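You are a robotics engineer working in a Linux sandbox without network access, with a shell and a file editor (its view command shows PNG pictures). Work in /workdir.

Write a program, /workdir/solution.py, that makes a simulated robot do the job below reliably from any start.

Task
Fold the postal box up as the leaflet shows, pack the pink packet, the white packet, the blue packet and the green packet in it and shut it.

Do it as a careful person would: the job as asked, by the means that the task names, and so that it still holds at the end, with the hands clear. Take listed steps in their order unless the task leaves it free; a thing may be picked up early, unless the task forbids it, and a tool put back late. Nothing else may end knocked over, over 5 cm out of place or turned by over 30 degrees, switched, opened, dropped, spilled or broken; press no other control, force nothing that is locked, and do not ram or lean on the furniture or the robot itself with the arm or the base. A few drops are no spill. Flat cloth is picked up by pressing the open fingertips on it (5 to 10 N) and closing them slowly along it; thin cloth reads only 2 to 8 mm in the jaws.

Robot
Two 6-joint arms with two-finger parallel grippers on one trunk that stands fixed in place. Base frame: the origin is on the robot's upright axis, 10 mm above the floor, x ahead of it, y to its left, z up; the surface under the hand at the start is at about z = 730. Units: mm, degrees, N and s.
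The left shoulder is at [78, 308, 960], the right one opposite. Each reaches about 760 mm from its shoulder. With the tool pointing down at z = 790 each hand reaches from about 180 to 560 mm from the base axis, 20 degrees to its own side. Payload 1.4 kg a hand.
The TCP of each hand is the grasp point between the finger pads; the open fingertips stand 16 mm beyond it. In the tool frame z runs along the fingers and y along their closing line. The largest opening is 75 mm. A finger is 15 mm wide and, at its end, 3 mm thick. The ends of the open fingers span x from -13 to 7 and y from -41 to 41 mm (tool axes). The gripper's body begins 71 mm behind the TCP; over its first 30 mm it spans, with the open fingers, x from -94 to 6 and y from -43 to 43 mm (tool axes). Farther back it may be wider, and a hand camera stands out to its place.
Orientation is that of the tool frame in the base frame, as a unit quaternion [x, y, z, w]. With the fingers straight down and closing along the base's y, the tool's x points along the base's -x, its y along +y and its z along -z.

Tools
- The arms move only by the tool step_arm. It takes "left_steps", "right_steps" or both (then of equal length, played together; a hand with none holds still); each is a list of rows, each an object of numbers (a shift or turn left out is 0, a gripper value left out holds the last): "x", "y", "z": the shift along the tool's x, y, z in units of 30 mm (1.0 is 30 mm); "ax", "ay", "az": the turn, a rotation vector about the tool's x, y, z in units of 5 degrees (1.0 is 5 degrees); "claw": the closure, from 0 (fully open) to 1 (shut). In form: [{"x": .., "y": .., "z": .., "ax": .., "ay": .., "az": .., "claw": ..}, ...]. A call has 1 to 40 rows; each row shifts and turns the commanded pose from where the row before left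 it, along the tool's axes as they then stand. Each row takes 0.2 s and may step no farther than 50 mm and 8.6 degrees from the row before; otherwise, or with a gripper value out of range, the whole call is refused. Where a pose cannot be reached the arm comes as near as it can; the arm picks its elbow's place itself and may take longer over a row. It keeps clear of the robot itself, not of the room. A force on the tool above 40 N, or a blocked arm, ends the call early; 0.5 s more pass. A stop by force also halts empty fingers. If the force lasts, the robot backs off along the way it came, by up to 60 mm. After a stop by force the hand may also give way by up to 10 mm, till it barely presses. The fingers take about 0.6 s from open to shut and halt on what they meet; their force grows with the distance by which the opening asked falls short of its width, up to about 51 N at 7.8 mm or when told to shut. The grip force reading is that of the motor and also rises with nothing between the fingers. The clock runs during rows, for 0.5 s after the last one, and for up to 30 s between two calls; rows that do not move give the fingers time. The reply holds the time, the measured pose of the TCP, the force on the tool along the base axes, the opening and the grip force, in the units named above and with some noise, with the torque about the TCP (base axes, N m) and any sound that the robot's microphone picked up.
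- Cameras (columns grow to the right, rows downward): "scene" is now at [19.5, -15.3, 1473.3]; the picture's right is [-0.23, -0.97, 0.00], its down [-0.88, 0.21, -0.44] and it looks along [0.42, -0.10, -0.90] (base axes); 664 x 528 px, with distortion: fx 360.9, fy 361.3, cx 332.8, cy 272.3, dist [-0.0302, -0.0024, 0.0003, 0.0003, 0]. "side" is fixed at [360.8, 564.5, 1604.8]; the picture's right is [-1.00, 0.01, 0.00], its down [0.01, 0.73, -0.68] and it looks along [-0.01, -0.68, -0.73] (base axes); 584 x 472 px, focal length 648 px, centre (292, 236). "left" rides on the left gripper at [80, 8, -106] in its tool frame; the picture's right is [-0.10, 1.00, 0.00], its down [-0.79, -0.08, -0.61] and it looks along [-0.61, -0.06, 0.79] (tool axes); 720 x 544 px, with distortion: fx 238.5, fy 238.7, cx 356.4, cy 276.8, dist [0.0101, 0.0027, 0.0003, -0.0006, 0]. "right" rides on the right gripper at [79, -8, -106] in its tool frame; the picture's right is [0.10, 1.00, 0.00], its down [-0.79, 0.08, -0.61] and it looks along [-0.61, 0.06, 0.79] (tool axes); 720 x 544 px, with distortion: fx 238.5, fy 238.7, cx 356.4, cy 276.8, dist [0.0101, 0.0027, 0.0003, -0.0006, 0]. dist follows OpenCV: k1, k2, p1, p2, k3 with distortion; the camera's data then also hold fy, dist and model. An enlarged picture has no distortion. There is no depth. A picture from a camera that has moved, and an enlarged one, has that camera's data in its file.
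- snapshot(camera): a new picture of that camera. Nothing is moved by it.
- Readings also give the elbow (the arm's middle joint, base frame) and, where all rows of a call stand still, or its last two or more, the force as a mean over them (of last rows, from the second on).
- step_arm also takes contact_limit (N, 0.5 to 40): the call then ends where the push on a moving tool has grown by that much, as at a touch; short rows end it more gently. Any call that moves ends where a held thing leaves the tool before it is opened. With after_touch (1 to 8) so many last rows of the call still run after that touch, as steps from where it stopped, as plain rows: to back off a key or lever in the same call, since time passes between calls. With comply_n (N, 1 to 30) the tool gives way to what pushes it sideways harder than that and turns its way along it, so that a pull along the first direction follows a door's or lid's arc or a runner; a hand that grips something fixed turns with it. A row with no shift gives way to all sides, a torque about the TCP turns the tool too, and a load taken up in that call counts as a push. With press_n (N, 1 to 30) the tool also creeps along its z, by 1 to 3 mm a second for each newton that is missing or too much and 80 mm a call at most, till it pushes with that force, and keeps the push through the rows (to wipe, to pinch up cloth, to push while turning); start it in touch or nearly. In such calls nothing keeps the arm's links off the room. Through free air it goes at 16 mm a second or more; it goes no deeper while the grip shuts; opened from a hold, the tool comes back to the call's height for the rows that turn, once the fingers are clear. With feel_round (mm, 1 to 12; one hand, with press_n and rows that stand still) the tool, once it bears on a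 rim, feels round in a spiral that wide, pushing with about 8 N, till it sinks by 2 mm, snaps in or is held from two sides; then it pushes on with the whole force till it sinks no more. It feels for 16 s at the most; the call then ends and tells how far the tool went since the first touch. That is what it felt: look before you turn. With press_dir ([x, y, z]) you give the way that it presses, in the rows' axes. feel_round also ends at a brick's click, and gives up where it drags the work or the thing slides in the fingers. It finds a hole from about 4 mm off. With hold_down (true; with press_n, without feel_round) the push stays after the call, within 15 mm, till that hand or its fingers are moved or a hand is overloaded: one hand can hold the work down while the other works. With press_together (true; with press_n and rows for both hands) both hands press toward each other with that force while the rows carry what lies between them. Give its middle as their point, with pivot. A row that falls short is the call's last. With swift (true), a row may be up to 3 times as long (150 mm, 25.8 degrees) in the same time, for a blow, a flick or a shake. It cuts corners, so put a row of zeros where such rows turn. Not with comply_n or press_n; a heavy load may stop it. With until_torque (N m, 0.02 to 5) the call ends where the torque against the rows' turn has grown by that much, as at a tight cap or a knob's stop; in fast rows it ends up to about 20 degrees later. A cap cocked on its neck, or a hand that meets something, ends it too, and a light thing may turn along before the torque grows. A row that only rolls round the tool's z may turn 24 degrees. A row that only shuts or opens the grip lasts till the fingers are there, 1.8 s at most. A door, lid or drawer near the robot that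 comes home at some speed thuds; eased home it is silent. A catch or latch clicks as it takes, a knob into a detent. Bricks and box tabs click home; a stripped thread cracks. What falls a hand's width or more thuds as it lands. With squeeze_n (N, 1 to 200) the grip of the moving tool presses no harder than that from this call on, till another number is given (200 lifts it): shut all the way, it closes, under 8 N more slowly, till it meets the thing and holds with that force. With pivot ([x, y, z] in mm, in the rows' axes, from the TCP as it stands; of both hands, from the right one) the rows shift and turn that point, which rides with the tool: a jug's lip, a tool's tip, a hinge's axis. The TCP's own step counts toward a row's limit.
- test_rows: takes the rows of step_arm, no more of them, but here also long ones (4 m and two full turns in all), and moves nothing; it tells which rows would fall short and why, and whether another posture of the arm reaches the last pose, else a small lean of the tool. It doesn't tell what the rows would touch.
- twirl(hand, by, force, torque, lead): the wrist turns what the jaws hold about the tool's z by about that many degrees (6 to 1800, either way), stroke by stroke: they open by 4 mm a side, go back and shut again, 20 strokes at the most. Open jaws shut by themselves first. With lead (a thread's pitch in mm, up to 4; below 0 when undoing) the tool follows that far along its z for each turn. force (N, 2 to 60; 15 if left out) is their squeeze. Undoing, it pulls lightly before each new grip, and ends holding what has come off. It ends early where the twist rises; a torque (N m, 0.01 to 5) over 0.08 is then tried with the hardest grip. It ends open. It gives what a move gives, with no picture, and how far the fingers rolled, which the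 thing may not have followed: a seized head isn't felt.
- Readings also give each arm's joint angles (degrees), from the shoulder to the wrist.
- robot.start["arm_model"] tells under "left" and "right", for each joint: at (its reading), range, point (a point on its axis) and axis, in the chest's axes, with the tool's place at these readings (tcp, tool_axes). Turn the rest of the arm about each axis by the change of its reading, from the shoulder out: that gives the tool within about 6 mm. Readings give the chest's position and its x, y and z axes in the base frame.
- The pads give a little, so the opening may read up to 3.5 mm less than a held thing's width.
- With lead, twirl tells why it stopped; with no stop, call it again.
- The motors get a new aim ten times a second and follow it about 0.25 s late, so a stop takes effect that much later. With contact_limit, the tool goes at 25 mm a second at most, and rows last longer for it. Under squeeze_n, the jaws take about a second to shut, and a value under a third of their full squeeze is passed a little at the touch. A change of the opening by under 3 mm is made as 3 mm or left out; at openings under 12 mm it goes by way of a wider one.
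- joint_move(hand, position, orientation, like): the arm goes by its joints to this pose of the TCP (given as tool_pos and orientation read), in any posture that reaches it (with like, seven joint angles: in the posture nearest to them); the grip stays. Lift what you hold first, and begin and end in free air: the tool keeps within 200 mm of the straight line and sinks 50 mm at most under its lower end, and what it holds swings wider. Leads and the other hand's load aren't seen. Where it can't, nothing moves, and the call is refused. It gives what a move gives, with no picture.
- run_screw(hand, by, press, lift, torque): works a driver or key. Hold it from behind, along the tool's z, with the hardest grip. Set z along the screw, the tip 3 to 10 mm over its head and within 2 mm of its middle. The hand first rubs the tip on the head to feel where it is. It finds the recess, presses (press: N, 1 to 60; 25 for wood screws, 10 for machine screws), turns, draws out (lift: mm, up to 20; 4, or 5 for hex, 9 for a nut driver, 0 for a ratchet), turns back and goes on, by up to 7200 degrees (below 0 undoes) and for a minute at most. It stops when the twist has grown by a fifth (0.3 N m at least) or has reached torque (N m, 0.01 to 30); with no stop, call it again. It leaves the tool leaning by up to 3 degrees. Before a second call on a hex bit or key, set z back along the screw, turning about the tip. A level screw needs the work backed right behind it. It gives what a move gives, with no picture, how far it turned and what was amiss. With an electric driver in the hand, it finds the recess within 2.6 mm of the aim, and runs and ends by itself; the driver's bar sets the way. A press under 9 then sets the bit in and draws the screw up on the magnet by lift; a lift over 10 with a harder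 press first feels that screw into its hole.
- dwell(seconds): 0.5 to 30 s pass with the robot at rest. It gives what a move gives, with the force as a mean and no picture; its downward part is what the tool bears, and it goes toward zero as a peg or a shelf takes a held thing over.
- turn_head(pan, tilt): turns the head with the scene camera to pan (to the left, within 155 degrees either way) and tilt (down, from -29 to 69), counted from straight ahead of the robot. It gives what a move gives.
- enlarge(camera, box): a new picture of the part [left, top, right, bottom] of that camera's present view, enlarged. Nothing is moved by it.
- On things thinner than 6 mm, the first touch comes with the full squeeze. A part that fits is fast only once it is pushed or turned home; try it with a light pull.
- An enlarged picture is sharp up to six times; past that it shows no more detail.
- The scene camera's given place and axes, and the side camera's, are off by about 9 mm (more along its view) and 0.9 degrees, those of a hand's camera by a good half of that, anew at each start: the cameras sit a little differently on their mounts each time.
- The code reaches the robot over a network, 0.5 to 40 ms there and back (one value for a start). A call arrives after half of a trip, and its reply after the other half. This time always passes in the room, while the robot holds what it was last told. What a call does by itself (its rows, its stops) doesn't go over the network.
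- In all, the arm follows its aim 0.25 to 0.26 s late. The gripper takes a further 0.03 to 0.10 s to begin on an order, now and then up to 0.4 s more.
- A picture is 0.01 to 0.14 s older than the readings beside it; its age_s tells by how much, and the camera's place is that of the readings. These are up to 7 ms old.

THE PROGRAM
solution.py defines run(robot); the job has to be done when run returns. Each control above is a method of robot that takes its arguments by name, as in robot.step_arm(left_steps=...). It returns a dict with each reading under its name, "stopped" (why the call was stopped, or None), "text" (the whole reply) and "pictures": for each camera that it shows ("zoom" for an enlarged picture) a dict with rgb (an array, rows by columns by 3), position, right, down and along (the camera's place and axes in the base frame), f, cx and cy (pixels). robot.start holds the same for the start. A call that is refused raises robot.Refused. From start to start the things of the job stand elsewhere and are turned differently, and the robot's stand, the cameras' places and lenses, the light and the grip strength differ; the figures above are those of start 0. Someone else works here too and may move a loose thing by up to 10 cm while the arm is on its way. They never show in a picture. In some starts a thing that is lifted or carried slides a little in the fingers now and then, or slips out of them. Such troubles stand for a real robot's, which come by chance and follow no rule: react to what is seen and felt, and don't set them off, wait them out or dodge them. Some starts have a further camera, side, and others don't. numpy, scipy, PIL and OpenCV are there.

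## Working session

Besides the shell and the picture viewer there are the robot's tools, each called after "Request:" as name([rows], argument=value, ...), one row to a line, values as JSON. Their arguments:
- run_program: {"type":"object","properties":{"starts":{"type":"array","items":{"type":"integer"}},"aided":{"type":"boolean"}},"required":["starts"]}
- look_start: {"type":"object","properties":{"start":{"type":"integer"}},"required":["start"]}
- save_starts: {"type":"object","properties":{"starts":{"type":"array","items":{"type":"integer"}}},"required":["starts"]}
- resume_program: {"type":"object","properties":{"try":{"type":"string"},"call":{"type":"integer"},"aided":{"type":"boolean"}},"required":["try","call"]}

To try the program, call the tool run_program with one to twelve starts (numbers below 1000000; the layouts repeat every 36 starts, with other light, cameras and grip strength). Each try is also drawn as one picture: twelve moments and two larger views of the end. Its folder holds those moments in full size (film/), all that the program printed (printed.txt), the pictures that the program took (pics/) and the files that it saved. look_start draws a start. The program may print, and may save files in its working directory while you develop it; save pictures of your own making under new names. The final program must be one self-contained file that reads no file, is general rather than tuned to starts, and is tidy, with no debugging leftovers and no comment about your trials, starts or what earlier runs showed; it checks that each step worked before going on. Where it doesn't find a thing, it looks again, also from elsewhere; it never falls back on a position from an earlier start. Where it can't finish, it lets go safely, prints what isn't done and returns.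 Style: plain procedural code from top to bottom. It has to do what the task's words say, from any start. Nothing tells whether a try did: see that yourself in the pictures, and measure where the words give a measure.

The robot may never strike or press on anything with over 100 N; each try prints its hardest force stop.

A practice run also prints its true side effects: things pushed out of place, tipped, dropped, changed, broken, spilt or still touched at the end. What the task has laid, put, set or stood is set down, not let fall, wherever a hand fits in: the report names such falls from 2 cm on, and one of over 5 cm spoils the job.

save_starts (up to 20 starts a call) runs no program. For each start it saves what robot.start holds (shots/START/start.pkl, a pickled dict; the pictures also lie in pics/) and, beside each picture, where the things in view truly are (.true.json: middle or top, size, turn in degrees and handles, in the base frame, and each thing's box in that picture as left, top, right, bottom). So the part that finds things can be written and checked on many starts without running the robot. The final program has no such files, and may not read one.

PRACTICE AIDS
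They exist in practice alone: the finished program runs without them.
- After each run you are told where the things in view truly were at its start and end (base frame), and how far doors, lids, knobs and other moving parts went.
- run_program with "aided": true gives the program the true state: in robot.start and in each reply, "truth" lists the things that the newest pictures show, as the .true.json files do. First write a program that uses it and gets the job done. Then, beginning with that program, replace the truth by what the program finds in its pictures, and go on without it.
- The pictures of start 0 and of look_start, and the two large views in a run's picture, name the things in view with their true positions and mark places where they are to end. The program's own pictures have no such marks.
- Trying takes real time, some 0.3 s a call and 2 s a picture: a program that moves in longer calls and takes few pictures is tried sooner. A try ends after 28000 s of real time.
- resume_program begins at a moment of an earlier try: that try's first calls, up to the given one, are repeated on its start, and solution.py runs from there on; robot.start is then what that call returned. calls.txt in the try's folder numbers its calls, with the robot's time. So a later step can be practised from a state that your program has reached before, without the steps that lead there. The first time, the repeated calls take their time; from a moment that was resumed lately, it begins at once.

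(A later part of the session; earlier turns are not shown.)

View /workdir/dev/a.png

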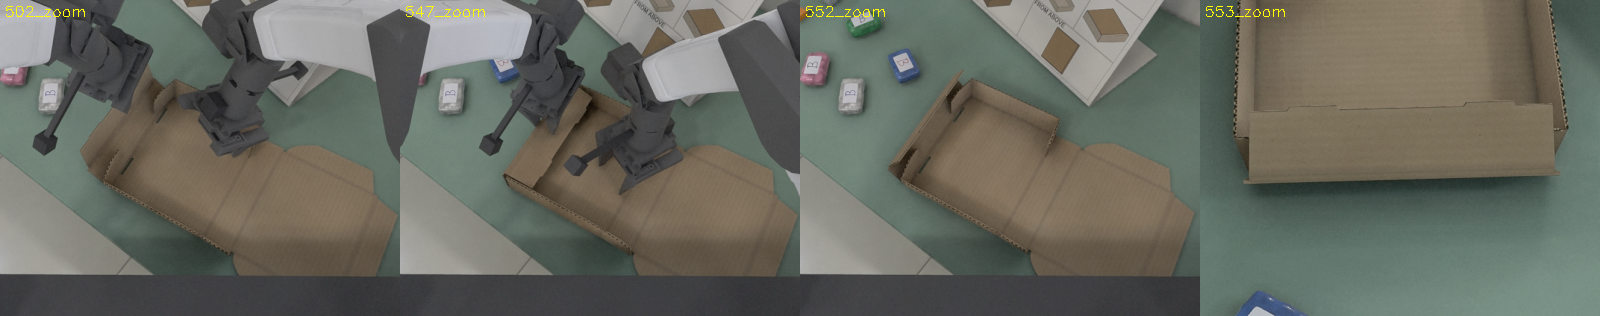

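```bash
cd /workdir && ls -la . src dev && wc -l src/*.py dev/*.py && cat src/a_geometry.py src/b_box.py
```

```text
.:
total 36
drwxr-xr-x  8 agent agent 4096 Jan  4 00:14 .
drwxr-xr-x 22 root  root  4096 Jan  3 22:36 ..
drwxr-xr-x  2 agent agent 4096 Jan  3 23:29 dev
drwxr-xr-x  2 agent agent 4096 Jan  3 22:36 pics
drwxr-xr-x 32 agent agent 4096 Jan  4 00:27 runs
drwxr-xr-x 38 agent agent 4096 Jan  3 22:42 shots
-rw-r--r--  1 agent agent  682 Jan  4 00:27 solution.py
drwxr-xr-x  2 agent agent 4096 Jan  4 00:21 src
drwxr-xr-x  3 agent agent 4096 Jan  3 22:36 start0

dev:
total 16260
drwxr-xr-x 2 agent agent    4096 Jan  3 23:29 .
drwxr-xr-x 8 agent agent    4096 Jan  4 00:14 ..
-rw-r--r-- 1 agent agent  629167 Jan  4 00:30 a.png
-rw-r--r-- 1 agent agent 2321893 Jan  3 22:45 b.png
-rw-r--r-- 1 agent agent    2719 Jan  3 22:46 base0.py
-rw-r--r-- 1 agent agent  513686 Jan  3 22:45 c.png
-rw-r--r-- 1 agent agent  556016 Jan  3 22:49 cal25.pkl
-rw-r--r-- 1 agent agent  469670 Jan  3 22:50 cal25b.pkl
-rw-r--r-- 1 agent agent    1605 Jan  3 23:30 exp.py
-rw-r--r-- 1 agent agent    5489 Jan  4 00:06 harness.py
-rw-r--r-- 1 agent agent    1110 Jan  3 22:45 hinges.py
-rw-r--r-- 1 agent agent     804 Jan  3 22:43 kin0.py
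-rw-r--r-- 1 agent agent 4804596 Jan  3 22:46 m0.png
-rw-r--r-- 1 agent agent 3956209 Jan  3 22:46 m1.png
-rw-r--r-- 1 agent agent 3321802 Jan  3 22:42 m2.png
-rw-r--r-- 1 agent agent    1230 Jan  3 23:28 mont.py
-rwxr-xr-x 1 agent agent      73 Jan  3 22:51 o
-rw-r--r-- 1 agent agent    1960 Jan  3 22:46 ortho.py
-rw-r--r-- 1 agent agent     660 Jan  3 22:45 rect.py
-rw-r--r-- 1 agent agent     908 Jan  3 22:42 summ.py
-rw-r--r-- 1 agent agent     685 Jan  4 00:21 t.py
-rw-r--r-- 1 agent agent    1974 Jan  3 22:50 t2.py
-rw-r--r-- 1 agent agent    1476 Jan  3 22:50 t3.py
-rw-r--r-- 1 agent agent    3942 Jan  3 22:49 vis0.py

src:
total 64
drwxr-xr-x 2 agent agent  4096 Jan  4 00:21 .
drwxr-xr-x 8 agent agent  4096 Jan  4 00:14 ..
-rw-r--r-- 1 agent agent  6062 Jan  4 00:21 a_geometry.py
-rw-r--r-- 1 agent agent  3981 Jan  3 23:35 b_box.py
-rw-r--r-- 1 agent agent  5013 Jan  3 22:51 c_camera.py
-rw-r--r-- 1 agent agent  4247 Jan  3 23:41 d_move.py
-rw-r--r-- 1 agent agent 10722 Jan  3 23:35 e_room.py
-rw-r--r-- 1 agent agent 12991 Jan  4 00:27 h_fold.py
  175 src/a_geometry.py
   85 src/b_box.py
  102 src/c_camera.py
   99 src/d_move.py
  230 src/e_room.py
  254 src/h_fold.py
   61 dev/base0.py
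   25 dev/exp.py
   99 dev/harness.py
   22 dev/hinges.py
   18 dev/kin0.py
   15 dev/mont.py
   38 dev/ortho.py
   12 dev/rect.py
   15 dev/summ.py
   11 dev/t.py
   41 dev/t2.py
   31 dev/t3.py
   73 dev/vis0.py
 1406 total
from itertools import product

import cv2
import numpy as np
from scipy.optimize import least_squares
from scipy.spatial.distance import cdist
from scipy.spatial.transform import Rotation

inv = np.linalg.inv
norm = np.linalg.norm
EYE = np.eye(4)

# What the program knows at present: readings, calibration, the box and its surroundings.
S = {}


class GiveUp(Exception):
    """A step cannot be done."""


# ---------------------------------------------------------------- rigid transforms

def turn(axis, degrees):
    """4x4 turn(s) about coordinate axis 0, 1 or 2."""
    a = np.radians(degrees)
    m = np.zeros(np.shape(a) + (4, 4)) + EYE
    i, j = (axis + 1) % 3, (axis + 2) % 3
    m[..., i, i] = m[..., j, j] = np.cos(a)
    m[..., j, i] = np.sin(a)
    m[..., i, j] = -np.sin(a)
    return m


def shift(*xyz):
    """4x4 shift(s), from three numbers or an array of vectors."""
    v = np.asarray(xyz if len(xyz) == 3 else xyz[0], float)
    m = np.zeros(v.shape[:-1] + (4, 4)) + EYE
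    m[..., :3, 3] = v
    return m


def motion(x):
    """4x4 from a shift and a rotation vector in degrees."""
    m = shift(x[:3])
    m[:3, :3] = cv2.Rodrigues(np.radians(np.asarray(x[3:6], float)))[0]
    return m


def unmotion(m):
    return np.r_[m[:3, 3], np.degrees(Rotation.from_matrix(m[:3, :3]).as_rotvec())]


def carry(m, points):
    return np.asarray(points, float) @ m[:3, :3].T + m[:3, 3]


def unit(v):
    v = np.asarray(v, float)
    return v / (norm(v, axis=-1, keepdims=True) + 1e-9)


def flat_pose(x, y, yaw):
    return shift(x, y, 0) @ turn(2, yaw)


def flat_numbers(m):
    return np.array([m[0, 3], m[1, 3], np.degrees(np.arctan2(m[1, 0], m[0, 0]))])


def between(a, b, step, turn_step=6.0):
    """Poses along the straight line from a (left out) to b."""
    spin = unmotion(inv(a) @ b)[3:]
    way = b[:3, 3] - a[:3, 3]
    n = int(max(norm(way) / step, norm(spin) / turn_step)) + 1
    return [shift(way * k / n) @ a @ motion(np.r_[0, 0, 0, spin * k / n]) for k in range(1, n + 1)]


# ---------------------------------------------------------------- the arms

SIDE = {"left": 1, "right": -1}
OTHER = {"left": "right", "right": "left"}
JOINT_LOW = np.array([-148, -88, 2, -88, 2, -118.0])
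JOINT_HIGH = np.array([173, 118, 175, 88, 178, 118.0])
TOOL = shift(166.3, 0, -44) @ turn(1, 90)
TIP = shift(0, 0, 14)


def arm_frames(hand, q):
    """Frames of the six links and of the TCP, counted from the arm's foot."""
    s = SIDE[hand]
    q = np.asarray(q, float)
    frames = [turn(2, -s * q[..., 0])]
    for link in (shift(20, 0, 0) @ turn(1, q[..., 1]),
                 shift(0, 0, 264) @ turn(1, q[..., 2] - 90),
                 shift(245, 0, 60) @ turn(1, q[..., 3]),
                 shift(74, 0, 0) @ turn(2, s * (q[..., 4] - 90)),
                 turn(0, -s * q[..., 5]), TOOL):
        frames.append(frames[-1] @ link)
    return frames


def arm_joints(hand, tcp):
    """Joint angles for TCP pose(s) counted from the arm's foot; NaN where out of reach."""
    s = SIDE[hand]
    wrist = tcp @ inv(TOOL)
    x, y, z = np.moveaxis(wrist[..., :3, 3], -1, 0)
    swing = np.degrees(np.arctan2(y, x))
    m = turn(2, -swing) @ wrist
    yaw = np.arcsin(np.clip(m[..., 1, 0], -1, 1))
    pitch = np.arctan2(-m[..., 2, 0], m[..., 0, 0])
    roll = np.arctan2(-m[..., 1, 2], m[..., 1, 1])
    out = np.hypot(x, y) - 20 - 74 * np.cos(pitch)
    up = z + 74 * np.sin(pitch)
    fore = np.hypot(245, 60)
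    c = (out ** 2 + up ** 2 - 264 ** 2 - fore ** 2) / (2 * 264 * fore)
    bend = np.arccos(np.where(np.abs(c) < 1, c, np.nan))
    shoulder = np.degrees(np.arctan2(out, up) - np.arctan2(fore * np.sin(bend), 264 + fore * c))
    elbow = np.degrees(bend + np.arctan2(60, 245))
    return np.stack([-s * swing, shoulder, elbow, np.degrees(pitch) - shoulder - elbow + 90,
                     90 + s * np.degrees(yaw), -s * np.degrees(roll)], -1)


def foot(hand):
    return shift(60, 300 * SIDE[hand], 960)


def weight_torques(hand, q):
    """Rough torque (N m) of the arm's own weight on each joint."""
    f = arm_frames(hand, q)
    masses = [(1, 1.3, (0, 0, 132)), (2, 1.0, (122, 0, 30)), (3, 0.45, (74, 0, 0)),
              (4, 0.35, (10, 0, 0)), (5, 0.6, (75, 0, -10))]
    torques = np.zeros(np.shape(q))
    for link, mass, centre in masses:
        at = f[link] @ np.r_[centre, 1]
        for j in range(1, min(link, 4) + 1):
            axis = f[j][..., :3, 1] if j < 4 else SIDE[hand] * f[j][..., :3, 2]
            lever = at[..., :3] - f[j][..., :3, 3]
            torques[..., j] += 0.00981 * mass * (axis[..., 1] * lever[..., 0] - axis[..., 0] * lever[..., 1])
    return torques


# An arm's calibration: its foot (6), joint offsets (6), sag per N m (6), camera mount (6).
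CAL_MEAN = np.r_[np.zeros(12), 0, 0.05, 0.04, 0.35, 0.9, 0, np.zeros(6)]
CAL_SPREAD = np.r_[12, 12, 15, 1, 1, 1.5, 0.01, 1, 1, 2.5, 2.5, 3,
                   0.001, 0.02, 0.03, 0.2, 0.5, 0.001, 3, 3, 6, 0.4, 0.4, 0.4]


def true_foot(hand, cal):
    return shift(0, 0, -S["table_z"]) @ foot(hand) @ motion(cal[:6])


def true_frames(hand, q, cal=None):
    """Link and TCP frames in the table frame, for joint readings q."""
    cal = S["cal"][hand] if cal is None else cal
    base = true_foot(hand, cal)
    return [base @ f for f in arm_frames(hand, q + cal[6:12] + cal[12:18] * weight_torques(hand, q))]


def tip_pose(hand, q=None):
    """Pose of the point midway between the fingertips, in the table frame."""
    return true_frames(hand, S["q"][hand] if q is None else q)[-1] @ TIP


def tip_joints(hand, tip):
    """Joint readings at which the fingertips truly have the given pose(s)."""
    cal = S["cal"][hand]
    q = arm_joints(hand, inv(true_foot(hand, cal)) @ np.asarray(tip) @ inv(TIP)) - cal[6:12]
    return q - cal[12:18] * weight_torques(hand, q)


def joint_room(q):
    """Degrees left to the nearest joint limit (a stretched elbow counts as one)."""
    low = JOINT_LOW + [0, 0, 20, 0, 15, 0]
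    high = JOINT_HIGH - [0, 0, 0, 0, 15, 0]
    return np.nan_to_num(np.minimum(q - low, high - q), nan=-99).min(-1)
# ---------------------------------------------------------------- the box

# Box frame: origin under the middle of the floor, x to the front wall, y to the right side, z up.
CARD = 3.0
PACKETS = {"pink": (70, 44, 26), "white": (72, 42, 19), "blue": (66, 46, 21), "green": (68, 42, 28)}


def mirrored(half):
    return half + [(x, -y) for x, y in half[::-1]]


def list_panels():
    """name: (parent, point on the crease, way from the crease outward, outline in the flat blank)."""
    panels = {
        "floor": (None, None, None, mirrored([(91.6, 106.5), (-91.6, 106.5)])),
        "front": ("floor", (91.6, 0), (1, 0), mirrored([(139.6, 108), (91.6, 108)])),
        "top": ("front", (139.6, 0), (1, 0), mirrored([(146.4, 103.6), (139.6, 104)])),
        "inner": ("top", (146.4, 0), (1, 0), mirrored([(192.6, 41.5), (195.5, 43), (195.5, 75), (192.6, 76.5),
                                                       (192.6, 100.8), (146.4, 103.6)])),
        "back": ("floor", (-91.6, 0), (-1, 0), mirrored([(-91.6, 106.5), (-139.6, 106.5)])),
        "lid": ("back", (-139.6, 0), (-1, 0), mirrored([(-139.6, 102.5), (-312.5, 102.5)])),
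        "flap": ("lid", (-312.5, 0), (-1, 0), mirrored([(-312.5, 97.4), (-352.3, 85.4)])),
    }
    for s, name in ((1, "right "), (-1, "left ")):
        for part, parent, crease, way, outline in (
                ("side", "floor", (0, 106.5), (0, 1),
                 [(88.2, 106.5), (88.2, 154.5), (-88.2, 154.5), (-88.2, 106.5)]),
                ("front ear", name + "side", (88.2, 131), (1, 0),
                 [(88.2, 110), (148.2, 110), (148.2, 142.5), (128.4, 152.5), (88.2, 152.5)]),
                ("back ear", name + "side", (-88.2, 131), (-1, 0),
                 [(-88.2, 152.5), (-123.4, 152.5), (-143.5, 142.5), (-143.5, 110), (-88.2, 110)]),
                ("wing", "lid", (-226, 102.1), (0, 1),
                 [(-145, 102.5), (-146.8, 109.3), (-155.7, 121.3), (-170.7, 132.2), (-189.5, 142),
                  (-290.3, 142), (-305.8, 102.5)])):
            panels[name + part] = (parent, (crease[0], s * crease[1]), (way[0], s * way[1]),
                                   [(x, s * y) for x, y in outline][::s])
    return panels


PANELS = list_panels()
# A crease's frame in the flat blank: x along it, y out across its panel, z toward the box's inside.
CREASES = {name: shift(*at, CARD / 2) @ turn(2, np.degrees(np.arctan2(way[1], way[0])) - 90)
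           for name, (parent, at, way, _) in PANELS.items() if parent}


def crease_turn(name, degrees):
    return CREASES[name] @ turn(0, degrees) @ inv(CREASES[name])


def panel_poses(box, folds):
    """For each panel, the transform from the flat blank to where the panel now is."""
    poses = {"floor": box}
    for name, (parent, _, _, _) in PANELS.items():
        if parent:
            poses[name] = poses[parent] @ crease_turn(name, folds.get(name, 0.0))
    return poses


def crease_frame(name, folds=None):
    """The crease's frame in the box frame, turned with its panel."""
    return panel_poses(EYE, {**S["folds"], **(folds or {})})[name] @ CREASES[name]


def in_blank(point):
    return any(cv2.pointPolygonTest(np.float32(p[3]), (float(point[0]), float(point[1])), False) >= 0
               for p in PANELS.values())


def list_rim():
    """Points along the flat blank's outer rim, with their outward normals."""
    points, normals = [], []
    for _, _, _, outline in PANELS.values():
        corners = np.array(outline, float)
        for a, b in zip(corners, np.roll(corners, -1, 0)):
            length, way = norm(b - a), unit(b - a)
            out = np.array([way[1], -way[0]])
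            for t in np.linspace(3, length - 3, int(length / 4)) if length > 9 else []:
                p = a + way * t
                if not any(in_blank(p + out * d) for d in (1, 4, 8)):
                    points.append([*p, CARD])
                    normals.append([*out, 0])
    return np.array(points), np.array(normals)


RIM, RIM_OUT = list_rim()
```

```bash
cd /workdir && cat src/c_camera.py src/d_move.py src/e_room.py
```

```text
# ---------------------------------------------------------------- pictures

def stated_pose(picture):
    """The camera's pose in the base frame, as the robot states it."""
    m = shift(picture["position"])
    axes = np.array([picture["right"], picture["down"], picture["along"]]).T
    m[:3, :3] = Rotation.from_matrix(axes).as_matrix()
    return m


def to_pixels(picture, points):
    """Pixels of points that are given in the camera's frame."""
    z = np.maximum(points[..., 2], 1)
    x, y = points[..., 0] / z, points[..., 1] / z
    if picture.get("dist") is not None:
        k1, k2, p1, p2, k3 = picture["dist"]
        r = np.minimum(x * x + y * y, 4)
        g = 1 + k1 * r + k2 * r * r + k3 * r ** 3
        x, y = (x * g + 2 * p1 * x * y + p2 * (r + 2 * x * x), y * g + p1 * (r + 2 * y * y) + 2 * p2 * x * y)
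    return np.stack([picture["cx"] + picture["f"] * x, picture["cy"] + picture.get("fy", picture["f"]) * y], -1) - 0.5


def sample(image, pixels):
    """Image values at pixel positions of any shape; zero outside the image."""
    xy = np.clip(pixels, -1e4, 1e4).astype(np.float32)
    grid = xy.reshape(-1, xy.shape[-2], 2)
    values = cv2.remap(image, grid[..., 0], grid[..., 1], cv2.INTER_LINEAR)
    return values.reshape(xy.shape[:-1] + image.shape[2:])


def colour_maps(picture):
    """How much card each pixel holds, and masks of card and of table."""
    rgb = cv2.GaussianBlur(picture["rgb"].astype(np.float32), (0, 0), 0.8) + 2
    red = np.log(rgb[..., 0] / rgb[..., 1])
    yellow = np.log(rgb[..., 1] / rgb[..., 2])
    table = (red < -0.17) & (rgb[..., 1] > 20)
    card = (red > 0.1) & (yellow > 0.15) & (rgb[..., 0] > 25)
    table_red = np.exp(np.median(red[table])) if table.any() else 0.7
    return rgb[..., 0] - table_red * rgb[..., 1], card.astype(np.float32), table.astype(np.float32)


def trace_rim(picture, maps, view, reach):
    """Where card meets table, near where view (blank to camera) puts the flat blank's rim."""
    amount, card, table = maps
    points = carry(view, RIM)
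    at = to_pixels(picture, points)
    along = to_pixels(picture, carry(view, RIM + np.cross([0, 0, 1], RIM_OUT))) - at
    out = unit(along[:, ::-1] * [1, -1])
    out *= np.sign(((to_pixels(picture, carry(view, RIM + RIM_OUT)) - at) * out).sum(1))[:, None]
    thick = np.maximum(((to_pixels(picture, carry(view, RIM - [0, 0, CARD])) - at) * out).sum(1), 0)
    steps = np.arange(-reach, reach + 0.1, 0.5)
    n = out[:, None]
    line = at[:, None] + steps[:, None] * n
    drop = sample(amount, line - 0.75 * n) - sample(amount, line + 0.75 * n)
    fits = (sample(card, line - 2.5 * n) > 0.9) & (sample(table, line + (3 + thick[:, None, None]) * n) > 0.9)
    score = drop * fits * (1 - 0.5 * np.abs(steps) / reach)
    i = np.arange(len(at))
    j = np.clip(score.argmax(1), 1, len(steps) - 2)
    for _ in range(2):
        j = np.clip(j + (drop[i, j + 1] > drop[i, j]) - (drop[i, j - 1] > drop[i, j]).astype(int), 1, len(steps) - 2)
    peak = (drop[i, j + 1] - drop[i, j - 1]) / (2 * drop[i, j] - drop[i, j + 1] - drop[i, j - 1] + 1e-6)
    found = at + (steps[j] + 0.25 * np.clip(peak, -1, 1))[:, None] * out
    good = (score[i, j] > 1.5) & (points[:, 2] > 20)
    return RIM[good], found[good], out[good]


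def rim_errors(picture, view, traced):
    points, found, out = traced
    return ((to_pixels(picture, carry(view, points)) - found) * out).sum(1)


def fit_rim(picture, view, reaches=(40, 30, 20, 12, 8, 5, 4)):
    """Refine view (blank to camera); also gives the rim points that agree with it."""
    maps = colour_maps(picture)
    for reach in reaches:
        traced = trace_rim(picture, maps, view, reach)
        fit = least_squares(lambda x: np.r_[rim_errors(picture, motion(x) @ view, traced), x * reach / 40],
                            np.zeros(6), loss="cauchy", f_scale=reach / 8, max_nfev=15)
        view = motion(fit.x) @ view
    agree = np.abs(rim_errors(picture, view, traced)) < 0.7
    return view, tuple(part[agree] for part in traced)


def hand_camera(hand, q, cal=None):
    """True pose of a hand's camera in the table frame."""
    cal = S["cal"][hand] if cal is None else cal
    return true_frames(hand, q, cal)[-1] @ S["mount"][hand] @ motion(cal[18:24])


def fit_arm(hand, sights):
    """Calibrate an arm from (joint readings, picture, traced rim, box pose) of several views."""
    qs = np.array([sight[0] for sight in sights])

    def errors(x):
        cameras = inv(hand_camera(hand, qs + np.c_[x[24:] * 0.12, np.zeros((len(qs), 5))],
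                                  CAL_MEAN + CAL_SPREAD * x[:24]))
        return np.concatenate([rim_errors(picture, camera @ box, traced) / 0.6
                               for camera, (_, picture, traced, box) in zip(cameras, sights)] + [x])

    fit = least_squares(errors, np.r_[(S["cal"][hand] - CAL_MEAN) / CAL_SPREAD, np.zeros(len(qs))], method="lm")
    S["cal"][hand] = CAL_MEAN + CAL_SPREAD * fit.x[:24]
    return 0.6 * np.sqrt(np.mean(fit.fun[:-len(fit.x)] ** 2))
# ---------------------------------------------------------------- moving

def read_tcp(reply, hand):
    m = shift(reply[hand + "_tool_pos"])
    m[:3, :3] = Rotation.from_quat(reply[hand + "_orientation"]).as_matrix()
    return m


def take_readings(reply):
    """Note joint angles (sharpened by the finer position reading) and openings."""
    S["reply"] = reply
    for hand in SIDE:
        q = np.delete(reply[hand + "_joint angles"], 2)
        places = (foot(hand) @ arm_frames(hand, q + np.vstack([np.zeros(6), 0.01 * np.eye(6)]))[-1])[:, :3, 3]
        slope = (places[1:] - places[0]).T / 0.01
        miss = reply[hand + "_tool_pos"] - places[0]
        S["q"][hand] = q + slope.T @ np.linalg.solve(slope @ slope.T + 2 * np.eye(3), miss)
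        S["width"][hand] = reply[hand + "_width"]


def step_row(a, b):
    x = unmotion(inv(a) @ b) / [30, 30, 30, 5, 5, 5]
    return dict(zip(("x", "y", "z", "ax", "ay", "az"), map(float, x)))


def play(paths, jaws=None, **options):
    """Send each hand along its list of joint aims, one row each. False if the call was stopped."""
    rows = {}
    for hand, path in paths.items():
        poses = [S["aim"][hand]]
        for tcp in foot(hand) @ arm_frames(hand, path)[-1]:
            poses += between(poses[-1], tcp, 45, 8)
        rows[hand] = [step_row(a, b) for a, b in zip(poses, poses[1:])]
        S["aim"][hand] = poses[-1]
        if jaws is not None:
            widths = np.interp(np.linspace(0, 1, len(poses))[1:], np.linspace(0, 1, np.size(jaws)), np.ravel(jaws))
            for row, width in zip(rows[hand], widths):
                row["claw"] = float(np.clip(1 - width / 75, 0, 1))
    count = max(map(len, rows.values()))
    for first in range(0, count, 40):
        steps = {hand + "_steps": (r + [{}] * (count - len(r)))[first:first + 40] for hand, r in rows.items()}
        reply = S["robot"].step_arm(**steps, **options)
        take_readings(reply)
        if reply["stopped"] or "out of reach" in reply["text"]:
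            log("STOPPED", reply["stopped"])
            for hand in rows:
                S["aim"][hand] = read_tcp(reply, hand)
            return False
    return True


def aimed_joints(hand):
    return arm_joints(hand, inv(foot(hand)) @ S["aim"][hand])


def aimed_tip(hand):
    return tip_pose(hand, aimed_joints(hand))


# The joints are springs with friction: N m per degree, and degrees that each trails its aim.
STIFFNESS = np.array([1.4, 1.4, 1.4, 0.175, 0.175, 0.175])
TRAIL = np.array([0.25, 0.8, 0.7, 0.45, 0.5, 0.45])
MOST_LEAD = np.array([4, 4, 4, 12, 12, 4])


def force_lead(hand, q, force, finger=0.0):
    """How far the aims must lead joint angles q for the fingertips to push with force."""
    tips = tip_pose(hand, q[:, None] + np.vstack([np.zeros(6), 0.01 * np.eye(6)]))
    places = tips[..., :3, 3] + tips[..., :3, 1] * np.reshape(finger, (-1, 1, 1))
    levers = (places[:, 1:] - places[:, :1]) / np.radians(0.01) / 1000
    return (levers * np.reshape(force, (-1, 1, 3))).sum(-1) / STIFFNESS


def follow(hand, path, force=(0, 0, 0), finger=0.0, lead=0.0, **options):
    """Take the joints along path, making up for friction, with the fingertips pushing with force."""
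    path = np.asarray(path)
    change = np.diff(np.vstack([S["want"][hand], path]), axis=0)
    change[0] = path[0] - S["q"][hand]
    aims = path + TRAIL * np.tanh(change / 0.08) + force_lead(hand, path, force, finger) + lead
    S["want"][hand] = path[-1]
    done = play({hand: np.clip(aims, JOINT_LOW + 0.5, JOINT_HIGH - 0.5)}, **options)
    if not done:
        S["want"][hand] = S["q"][hand]
    return done


def slide(hand, tips, step=10.0, force=(0, 0, 0), **options):
    """Take the fingertips in straight lines through the given poses, step mm a row."""
    poses = [tip_pose(hand, S["want"][hand])]
    for tip in np.reshape(tips, (-1, 4, 4)):
        poses += between(poses[-1], tip, step, min(6.0, step))
    path = tip_joints(hand, poses[1:])
    path = path[np.isfinite(path).all(1)]
    return len(path) > 0 and follow(hand, path, force, **options)


def set_jaws(hand, width, **options):
    row = {"claw": float(np.clip(1 - width / 75, 0, 1))}
    take_readings(S["robot"].step_arm(**{hand + "_steps": [row, {}]}, **options))
# ---------------------------------------------------------------- room to move

# The robot as balls: (link, x, y, z, radius) for the arm, (x, y, z, radius) from the fingertips for the hand.
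ARM_BALLS = [(1, 0, 0, 20, 50), (1, 0, 0, 105, 45), (1, 0, 0, 185, 45), (1, 0, 0, 264, 58), (2, 50, 0, 55, 52),
             (2, 115, 0, 60, 40), (2, 180, 0, 60, 38), (2, 245, 0, 60, 46), (3, 37, 0, 25, 40),
             (3, 74, 0, 60, 42), (3, 74, 0, 0, 38)]
PALM_BALLS = np.array([(-44, 0, -150, 31), (-44, 0, -122, 31), (-83, 0, -118, 18),
                       (10, 0, -138, 14), (45, 0, -138, 16), (87, 0, -136, 26)]
                      + [(x, y, -95, 19) for x in (-80, -44, -7) for y in (-30, 0, 30)], float)
BODY = len(ARM_BALLS) + len(PALM_BALLS)


def list_finger_balls():
    balls = []
    for depth in (1, 7, 14, 22, 31, 41, 52, 64, 76):
        radius = np.interp(depth, (0, 28, 70), (1, 3, 12))
        back = np.interp(depth, (0, 48, 60, 68), (-5, -48, -65, -92)) + radius
        for x in np.linspace(7 - radius, back, int((7 - radius - back) / (7 + radius)) + 2):
            balls += [(x, radius, -depth, radius), (x, -radius, -depth, radius)]
    return np.array(balls)


FINGER_BALLS = list_finger_balls()
OUTER_BALLS = np.r_[3:BODY, BODY + np.flatnonzero(np.isin(FINGER_BALLS[:, 2], (-1, -41, -76)))]
PARKED = np.array([-45, 10, 80, 80, 90, 0.0])


def placed(pose, balls):
    centres = balls[..., :3] @ np.swapaxes(pose[..., :3, :3], -1, -2) + pose[..., None, :3, 3]
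    return np.concatenate([centres, np.broadcast_to(balls[..., 3:], centres.shape[:-1] + (1,))], -1)


def finger_balls(width):
    return FINGER_BALLS + np.sign(FINGER_BALLS) * [0, 0.5, 0, 0] * np.asarray(width, float)[..., None, None]


def robot_balls(hand, q, width):
    """All balls of one arm, in the table frame: the first BODY of them are not fingers."""
    frames = true_frames(hand, q)
    tip = frames[-1] @ TIP
    return np.concatenate([placed(frames[ball[0]], np.array([ball[1:]], float)) for ball in ARM_BALLS]
                          + [placed(tip, PALM_BALLS), placed(tip, finger_balls(width))], -2)


def block_gaps(balls, pose, half):
    """Distance of each ball from a block with that middle pose and those half sizes."""
    beyond = np.abs((balls[..., :3] - pose[..., None, :3, 3]) @ pose[..., :3, :3]) - half
    outside = np.maximum(beyond, 0)
    return np.sqrt((outside * outside).sum(-1)) + np.minimum(beyond.max(-1), 0) - balls[..., 3]


def ball_gaps(balls, others):
    """Distance of each ball from the nearest of the others."""
    others = others.reshape(-1, 4)
    gaps = cdist(balls.reshape(-1, 4)[:, :3], others[:, :3]) - others[:, 3]
    return gaps.min(1).reshape(balls.shape[:-1]) - balls[..., 3]


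def trunk_blocks():
    """The robot's shoulder plate and the mast of its head."""
    return [(shift(40, 0, 830 - S["table_z"]), (120, 430, 30)), (shift(-30, 0, 1200 - S["table_z"]), (50, 40, 350))]


def panel_blocks(box, folds):
    blocks = {}
    for name, pose in panel_poses(box, folds).items():
        outline = np.array(PANELS[name][3])
        low, high = outline.min(0), outline.max(0)
        blocks[name] = (pose @ shift(*(low + high) / 2, CARD / 2), np.r_[(high - low) / 2, CARD / 2])
    return blocks


def work_blocks(box=None, folds=None):
    """The box's panels and the packets, as they are or as they would be."""
    blocks = panel_blocks(S["box"] if box is None else box, {**S["folds"], **(folds or {})})
    for name, pose in S["packets"].items():
        blocks[name] = (pose @ shift(0, 0, PACKETS[name][2] / 2), np.array(PACKETS[name]) / 2)
    return blocks


def spare_room(balls, blocks, touch=()):
    """Millimetres to spare for each pose of an arm. Its fingers may meet what touch names."""
    near = balls[..., 4:, :]
    own = norm(balls[..., 11:, None, :3] - balls[..., None, :3, :3], axis=-1).min(-1) - balls[..., 11:, 3] - 55
    spare = [own.min(-1)] + [block_gaps(near, *block).min(-1) - 8 for block in trunk_blocks() + S["obstacles"]]
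    gaps = {name: block_gaps(near, *block) for name, block in blocks.items()}
    gaps["table"] = near[..., 2] - near[..., 3]
    for name, gap in gaps.items():
        spare.append(1.5 * gap[..., :BODY - 4].min(-1) - 3)
        if name not in touch:
            spare.append(3 * gap[..., BODY - 4:].min(-1) - 3)
    return np.min(spare, axis=0)


def joint_line(a, b, step):
    return np.linspace(a, b, int(np.abs((b - a) * [1, 1, 1, 0.7, 0.6, 0.6]).max() / step) + 2)


def find_way(hand, goal):
    """Joint waypoints that take an arm to goal through free air, or None."""
    blocks, other = work_blocks(), OTHER[hand]
    others = robot_balls(other, np.array([S["q"][other], aimed_joints(other)]), S["width"][other])

    def spare(path):
        balls = robot_balls(hand, path, S["width"][hand])
        return np.minimum(spare_room(balls, blocks), ball_gaps(balls, others).min(-1) - 15)

    def free(a, b):
        path = joint_line(a, b, 1.5)
        from_ends = np.abs(path[:, None] - ends).max(-1)
        return (spare(path) > np.minimum((at_ends - 2 + 0.7 * from_ends).min(-1), 18)).all()

    ends = np.array([S["q"][hand], goal])
    at_ends = spare(ends)
    if free(*ends):
        return [goal]
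    rng = np.random.default_rng(0)
    trees = [[ends[0]]], [[ends[1]]]
    for k in range(400):
        grown, facing = trees[k % 2], trees[1 - k % 2]
        branch = grown[rng.integers(len(grown))]
        q = branch[-1] + rng.uniform(0.3, 1.5) * rng.normal([0, -10, -6, 8, 0, 0], [8, 6, 8, 12, 8, 12])
        if joint_room(q) > 2 and q[1] > -35 and free(branch[-1], q):
            grown.append(branch + [q])
            for rest in sorted(facing, key=lambda way: norm(way[-1] - q))[:2] + facing[-1:]:
                if free(q, rest[-1]):
                    return (grown[-1] + rest[::-1])[::1 - 2 * (k % 2)][1:]
    return None


def travel(hand, goal):
    """Take an arm to joint angles goal through free air."""
    for _ in range(3):
        way = find_way(hand, goal)
        if way is None:
            break
        way = [S["q"][hand]] + way
        if follow(hand, np.vstack([joint_line(a, b, 5)[1:] for a, b in zip(way, way[1:])])):
            return
    raise GiveUp(f"the {hand} arm finds no free way")


def park(*hands):
    for hand in hands:
        if np.abs(S["want"][hand] - PARKED).max() > 1:
            travel(hand, PARKED)


# A move is a dict: hand, tips (fingertip poses in the box frame, the first in free air), widths,
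# forces (box frame), touch, cost, and the folds or box poses that it brings about on the way.

def make_move(hand, tips, widths, touch, cost, forces=(0, 0, 0), **more):
    return dict(hand=hand, tips=np.array(tips), widths=np.broadcast_to(widths, len(tips)), touch=touch, cost=cost,
                forces=np.broadcast_to(forces, (len(tips), 3)), **more)


def within_reach(moves):
    """The moves that the joints allow, the most promising first."""
    found = []
    for hand in SIDE:
        own = [move for move in moves if move["hand"] == hand]
        if own:
            paths = tip_joints(hand, S["box"] @ np.concatenate([move["tips"] for move in own]))
            for move, path in zip(own, np.split(paths, np.cumsum([len(move["tips"]) for move in own]))):
                room = joint_room(path).min()
                if room > 2 and np.abs(np.diff(path, axis=0)).max() < 100:
                    found.append({**move, "path": path, "score": min(2 * room, 30) - move["cost"]})
    return sorted(found, key=lambda move: -move["score"])


def measure_room(move):
    """Note in move the room that it takes, and give the millimetres that it has to spare."""
    hand, path = move["hand"], move["path"]
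    aims = path + force_lead(hand, path, move["forces"] @ S["box"][:3, :3].T)
    balls, aimed = robot_balls(hand, path, move["widths"]), robot_balls(hand, aims, move["widths"])
    move["balls"] = np.concatenate([balls, aimed[np.abs(aims - path).max(1) > 1]])[:, OUTER_BALLS]
    blocks = work_blocks(S["box"] @ move.get("boxes", np.eye(4)), move.get("folds"))
    return min(spare_room(balls, blocks, move["touch"]).min(), 30,
               block_gaps(aimed[:, 4:], *trunk_blocks()[0]).min() - 8,
               10 * np.minimum(aims - JOINT_LOW - [0, 0, 15, 0, 5, 0], JOINT_HIGH - [0, 0, 0, 0, 5, 0] - aims).min())


def choose(moves, holds=None):
    """The best move, with the best of the holds for the other hand under "hold". None if nothing fits."""
    best, best_score = None, -np.inf
    holds_of = {}
    for move in within_reach(moves)[:400]:
        if move["score"] + 30 <= best_score + 3:
            break
        spare, other = measure_room(move), OTHER[move["hand"]]
        if spare <= 0 or move["score"] + spare <= best_score:
            continue
        if holds is None:
            best, best_score = move, move["score"] + spare
            continue
        if other not in holds_of:
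            rated = [(measure_room(hold), hold) for hold in within_reach([h for h in holds if h["hand"] == other])]
            holds_of[other] = [pair for pair in rated if pair[0] > 0]
        for hold_spare, hold in holds_of[other]:
            score = move["score"] + hold["score"] - 30
            if score + min(spare, hold_spare) > best_score:
                both = min(spare, hold_spare, ball_gaps(hold["balls"][1:], move["balls"]).min() - 15)
                if both > 0 and score + both > best_score:
                    best, best_score = {**move, "hold": hold}, score + both
    return best and {**best, "score": best_score}


def begin_move(move):
    """Bring the hand, with the right opening, to the move's first pose."""
    hand = move["hand"]
    if abs(S["width"][hand] - move["widths"][0]) > 2:
        set_jaws(hand, move["widths"][0])
    goal = tip_joints(hand, S["box"] @ move["tips"][0])
    travel(hand, goal if joint_room(goal) > -3 else move["path"][0])


def go_through(move, first, last, step=4.0, **options):
    """Play the move's poses first to last, with its forces, step mm a row."""
    tips, forces, widths = [], [], []
    for i in range(first, last + 1):
        part = between(move["tips"][max(i - 1, 0)], move["tips"][i], step, min(step, 6))
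        tips += part
        forces += list(np.linspace(move["forces"][max(i - 1, 0)], move["forces"][i], len(part) + 1)[1:])
        widths += list(np.linspace(move["widths"][max(i - 1, 0)], move["widths"][i], len(part) + 1)[1:])
    path = tip_joints(move["hand"], S["box"] @ np.array(tips))
    if not np.isfinite(path).all():
        return False
    options.setdefault("jaws", widths)
    return follow(move["hand"], path, np.array(forces) @ S["box"][:3, :3].T,
                  move.get("finger", 0) * np.array(widths) / 2, **options)
```

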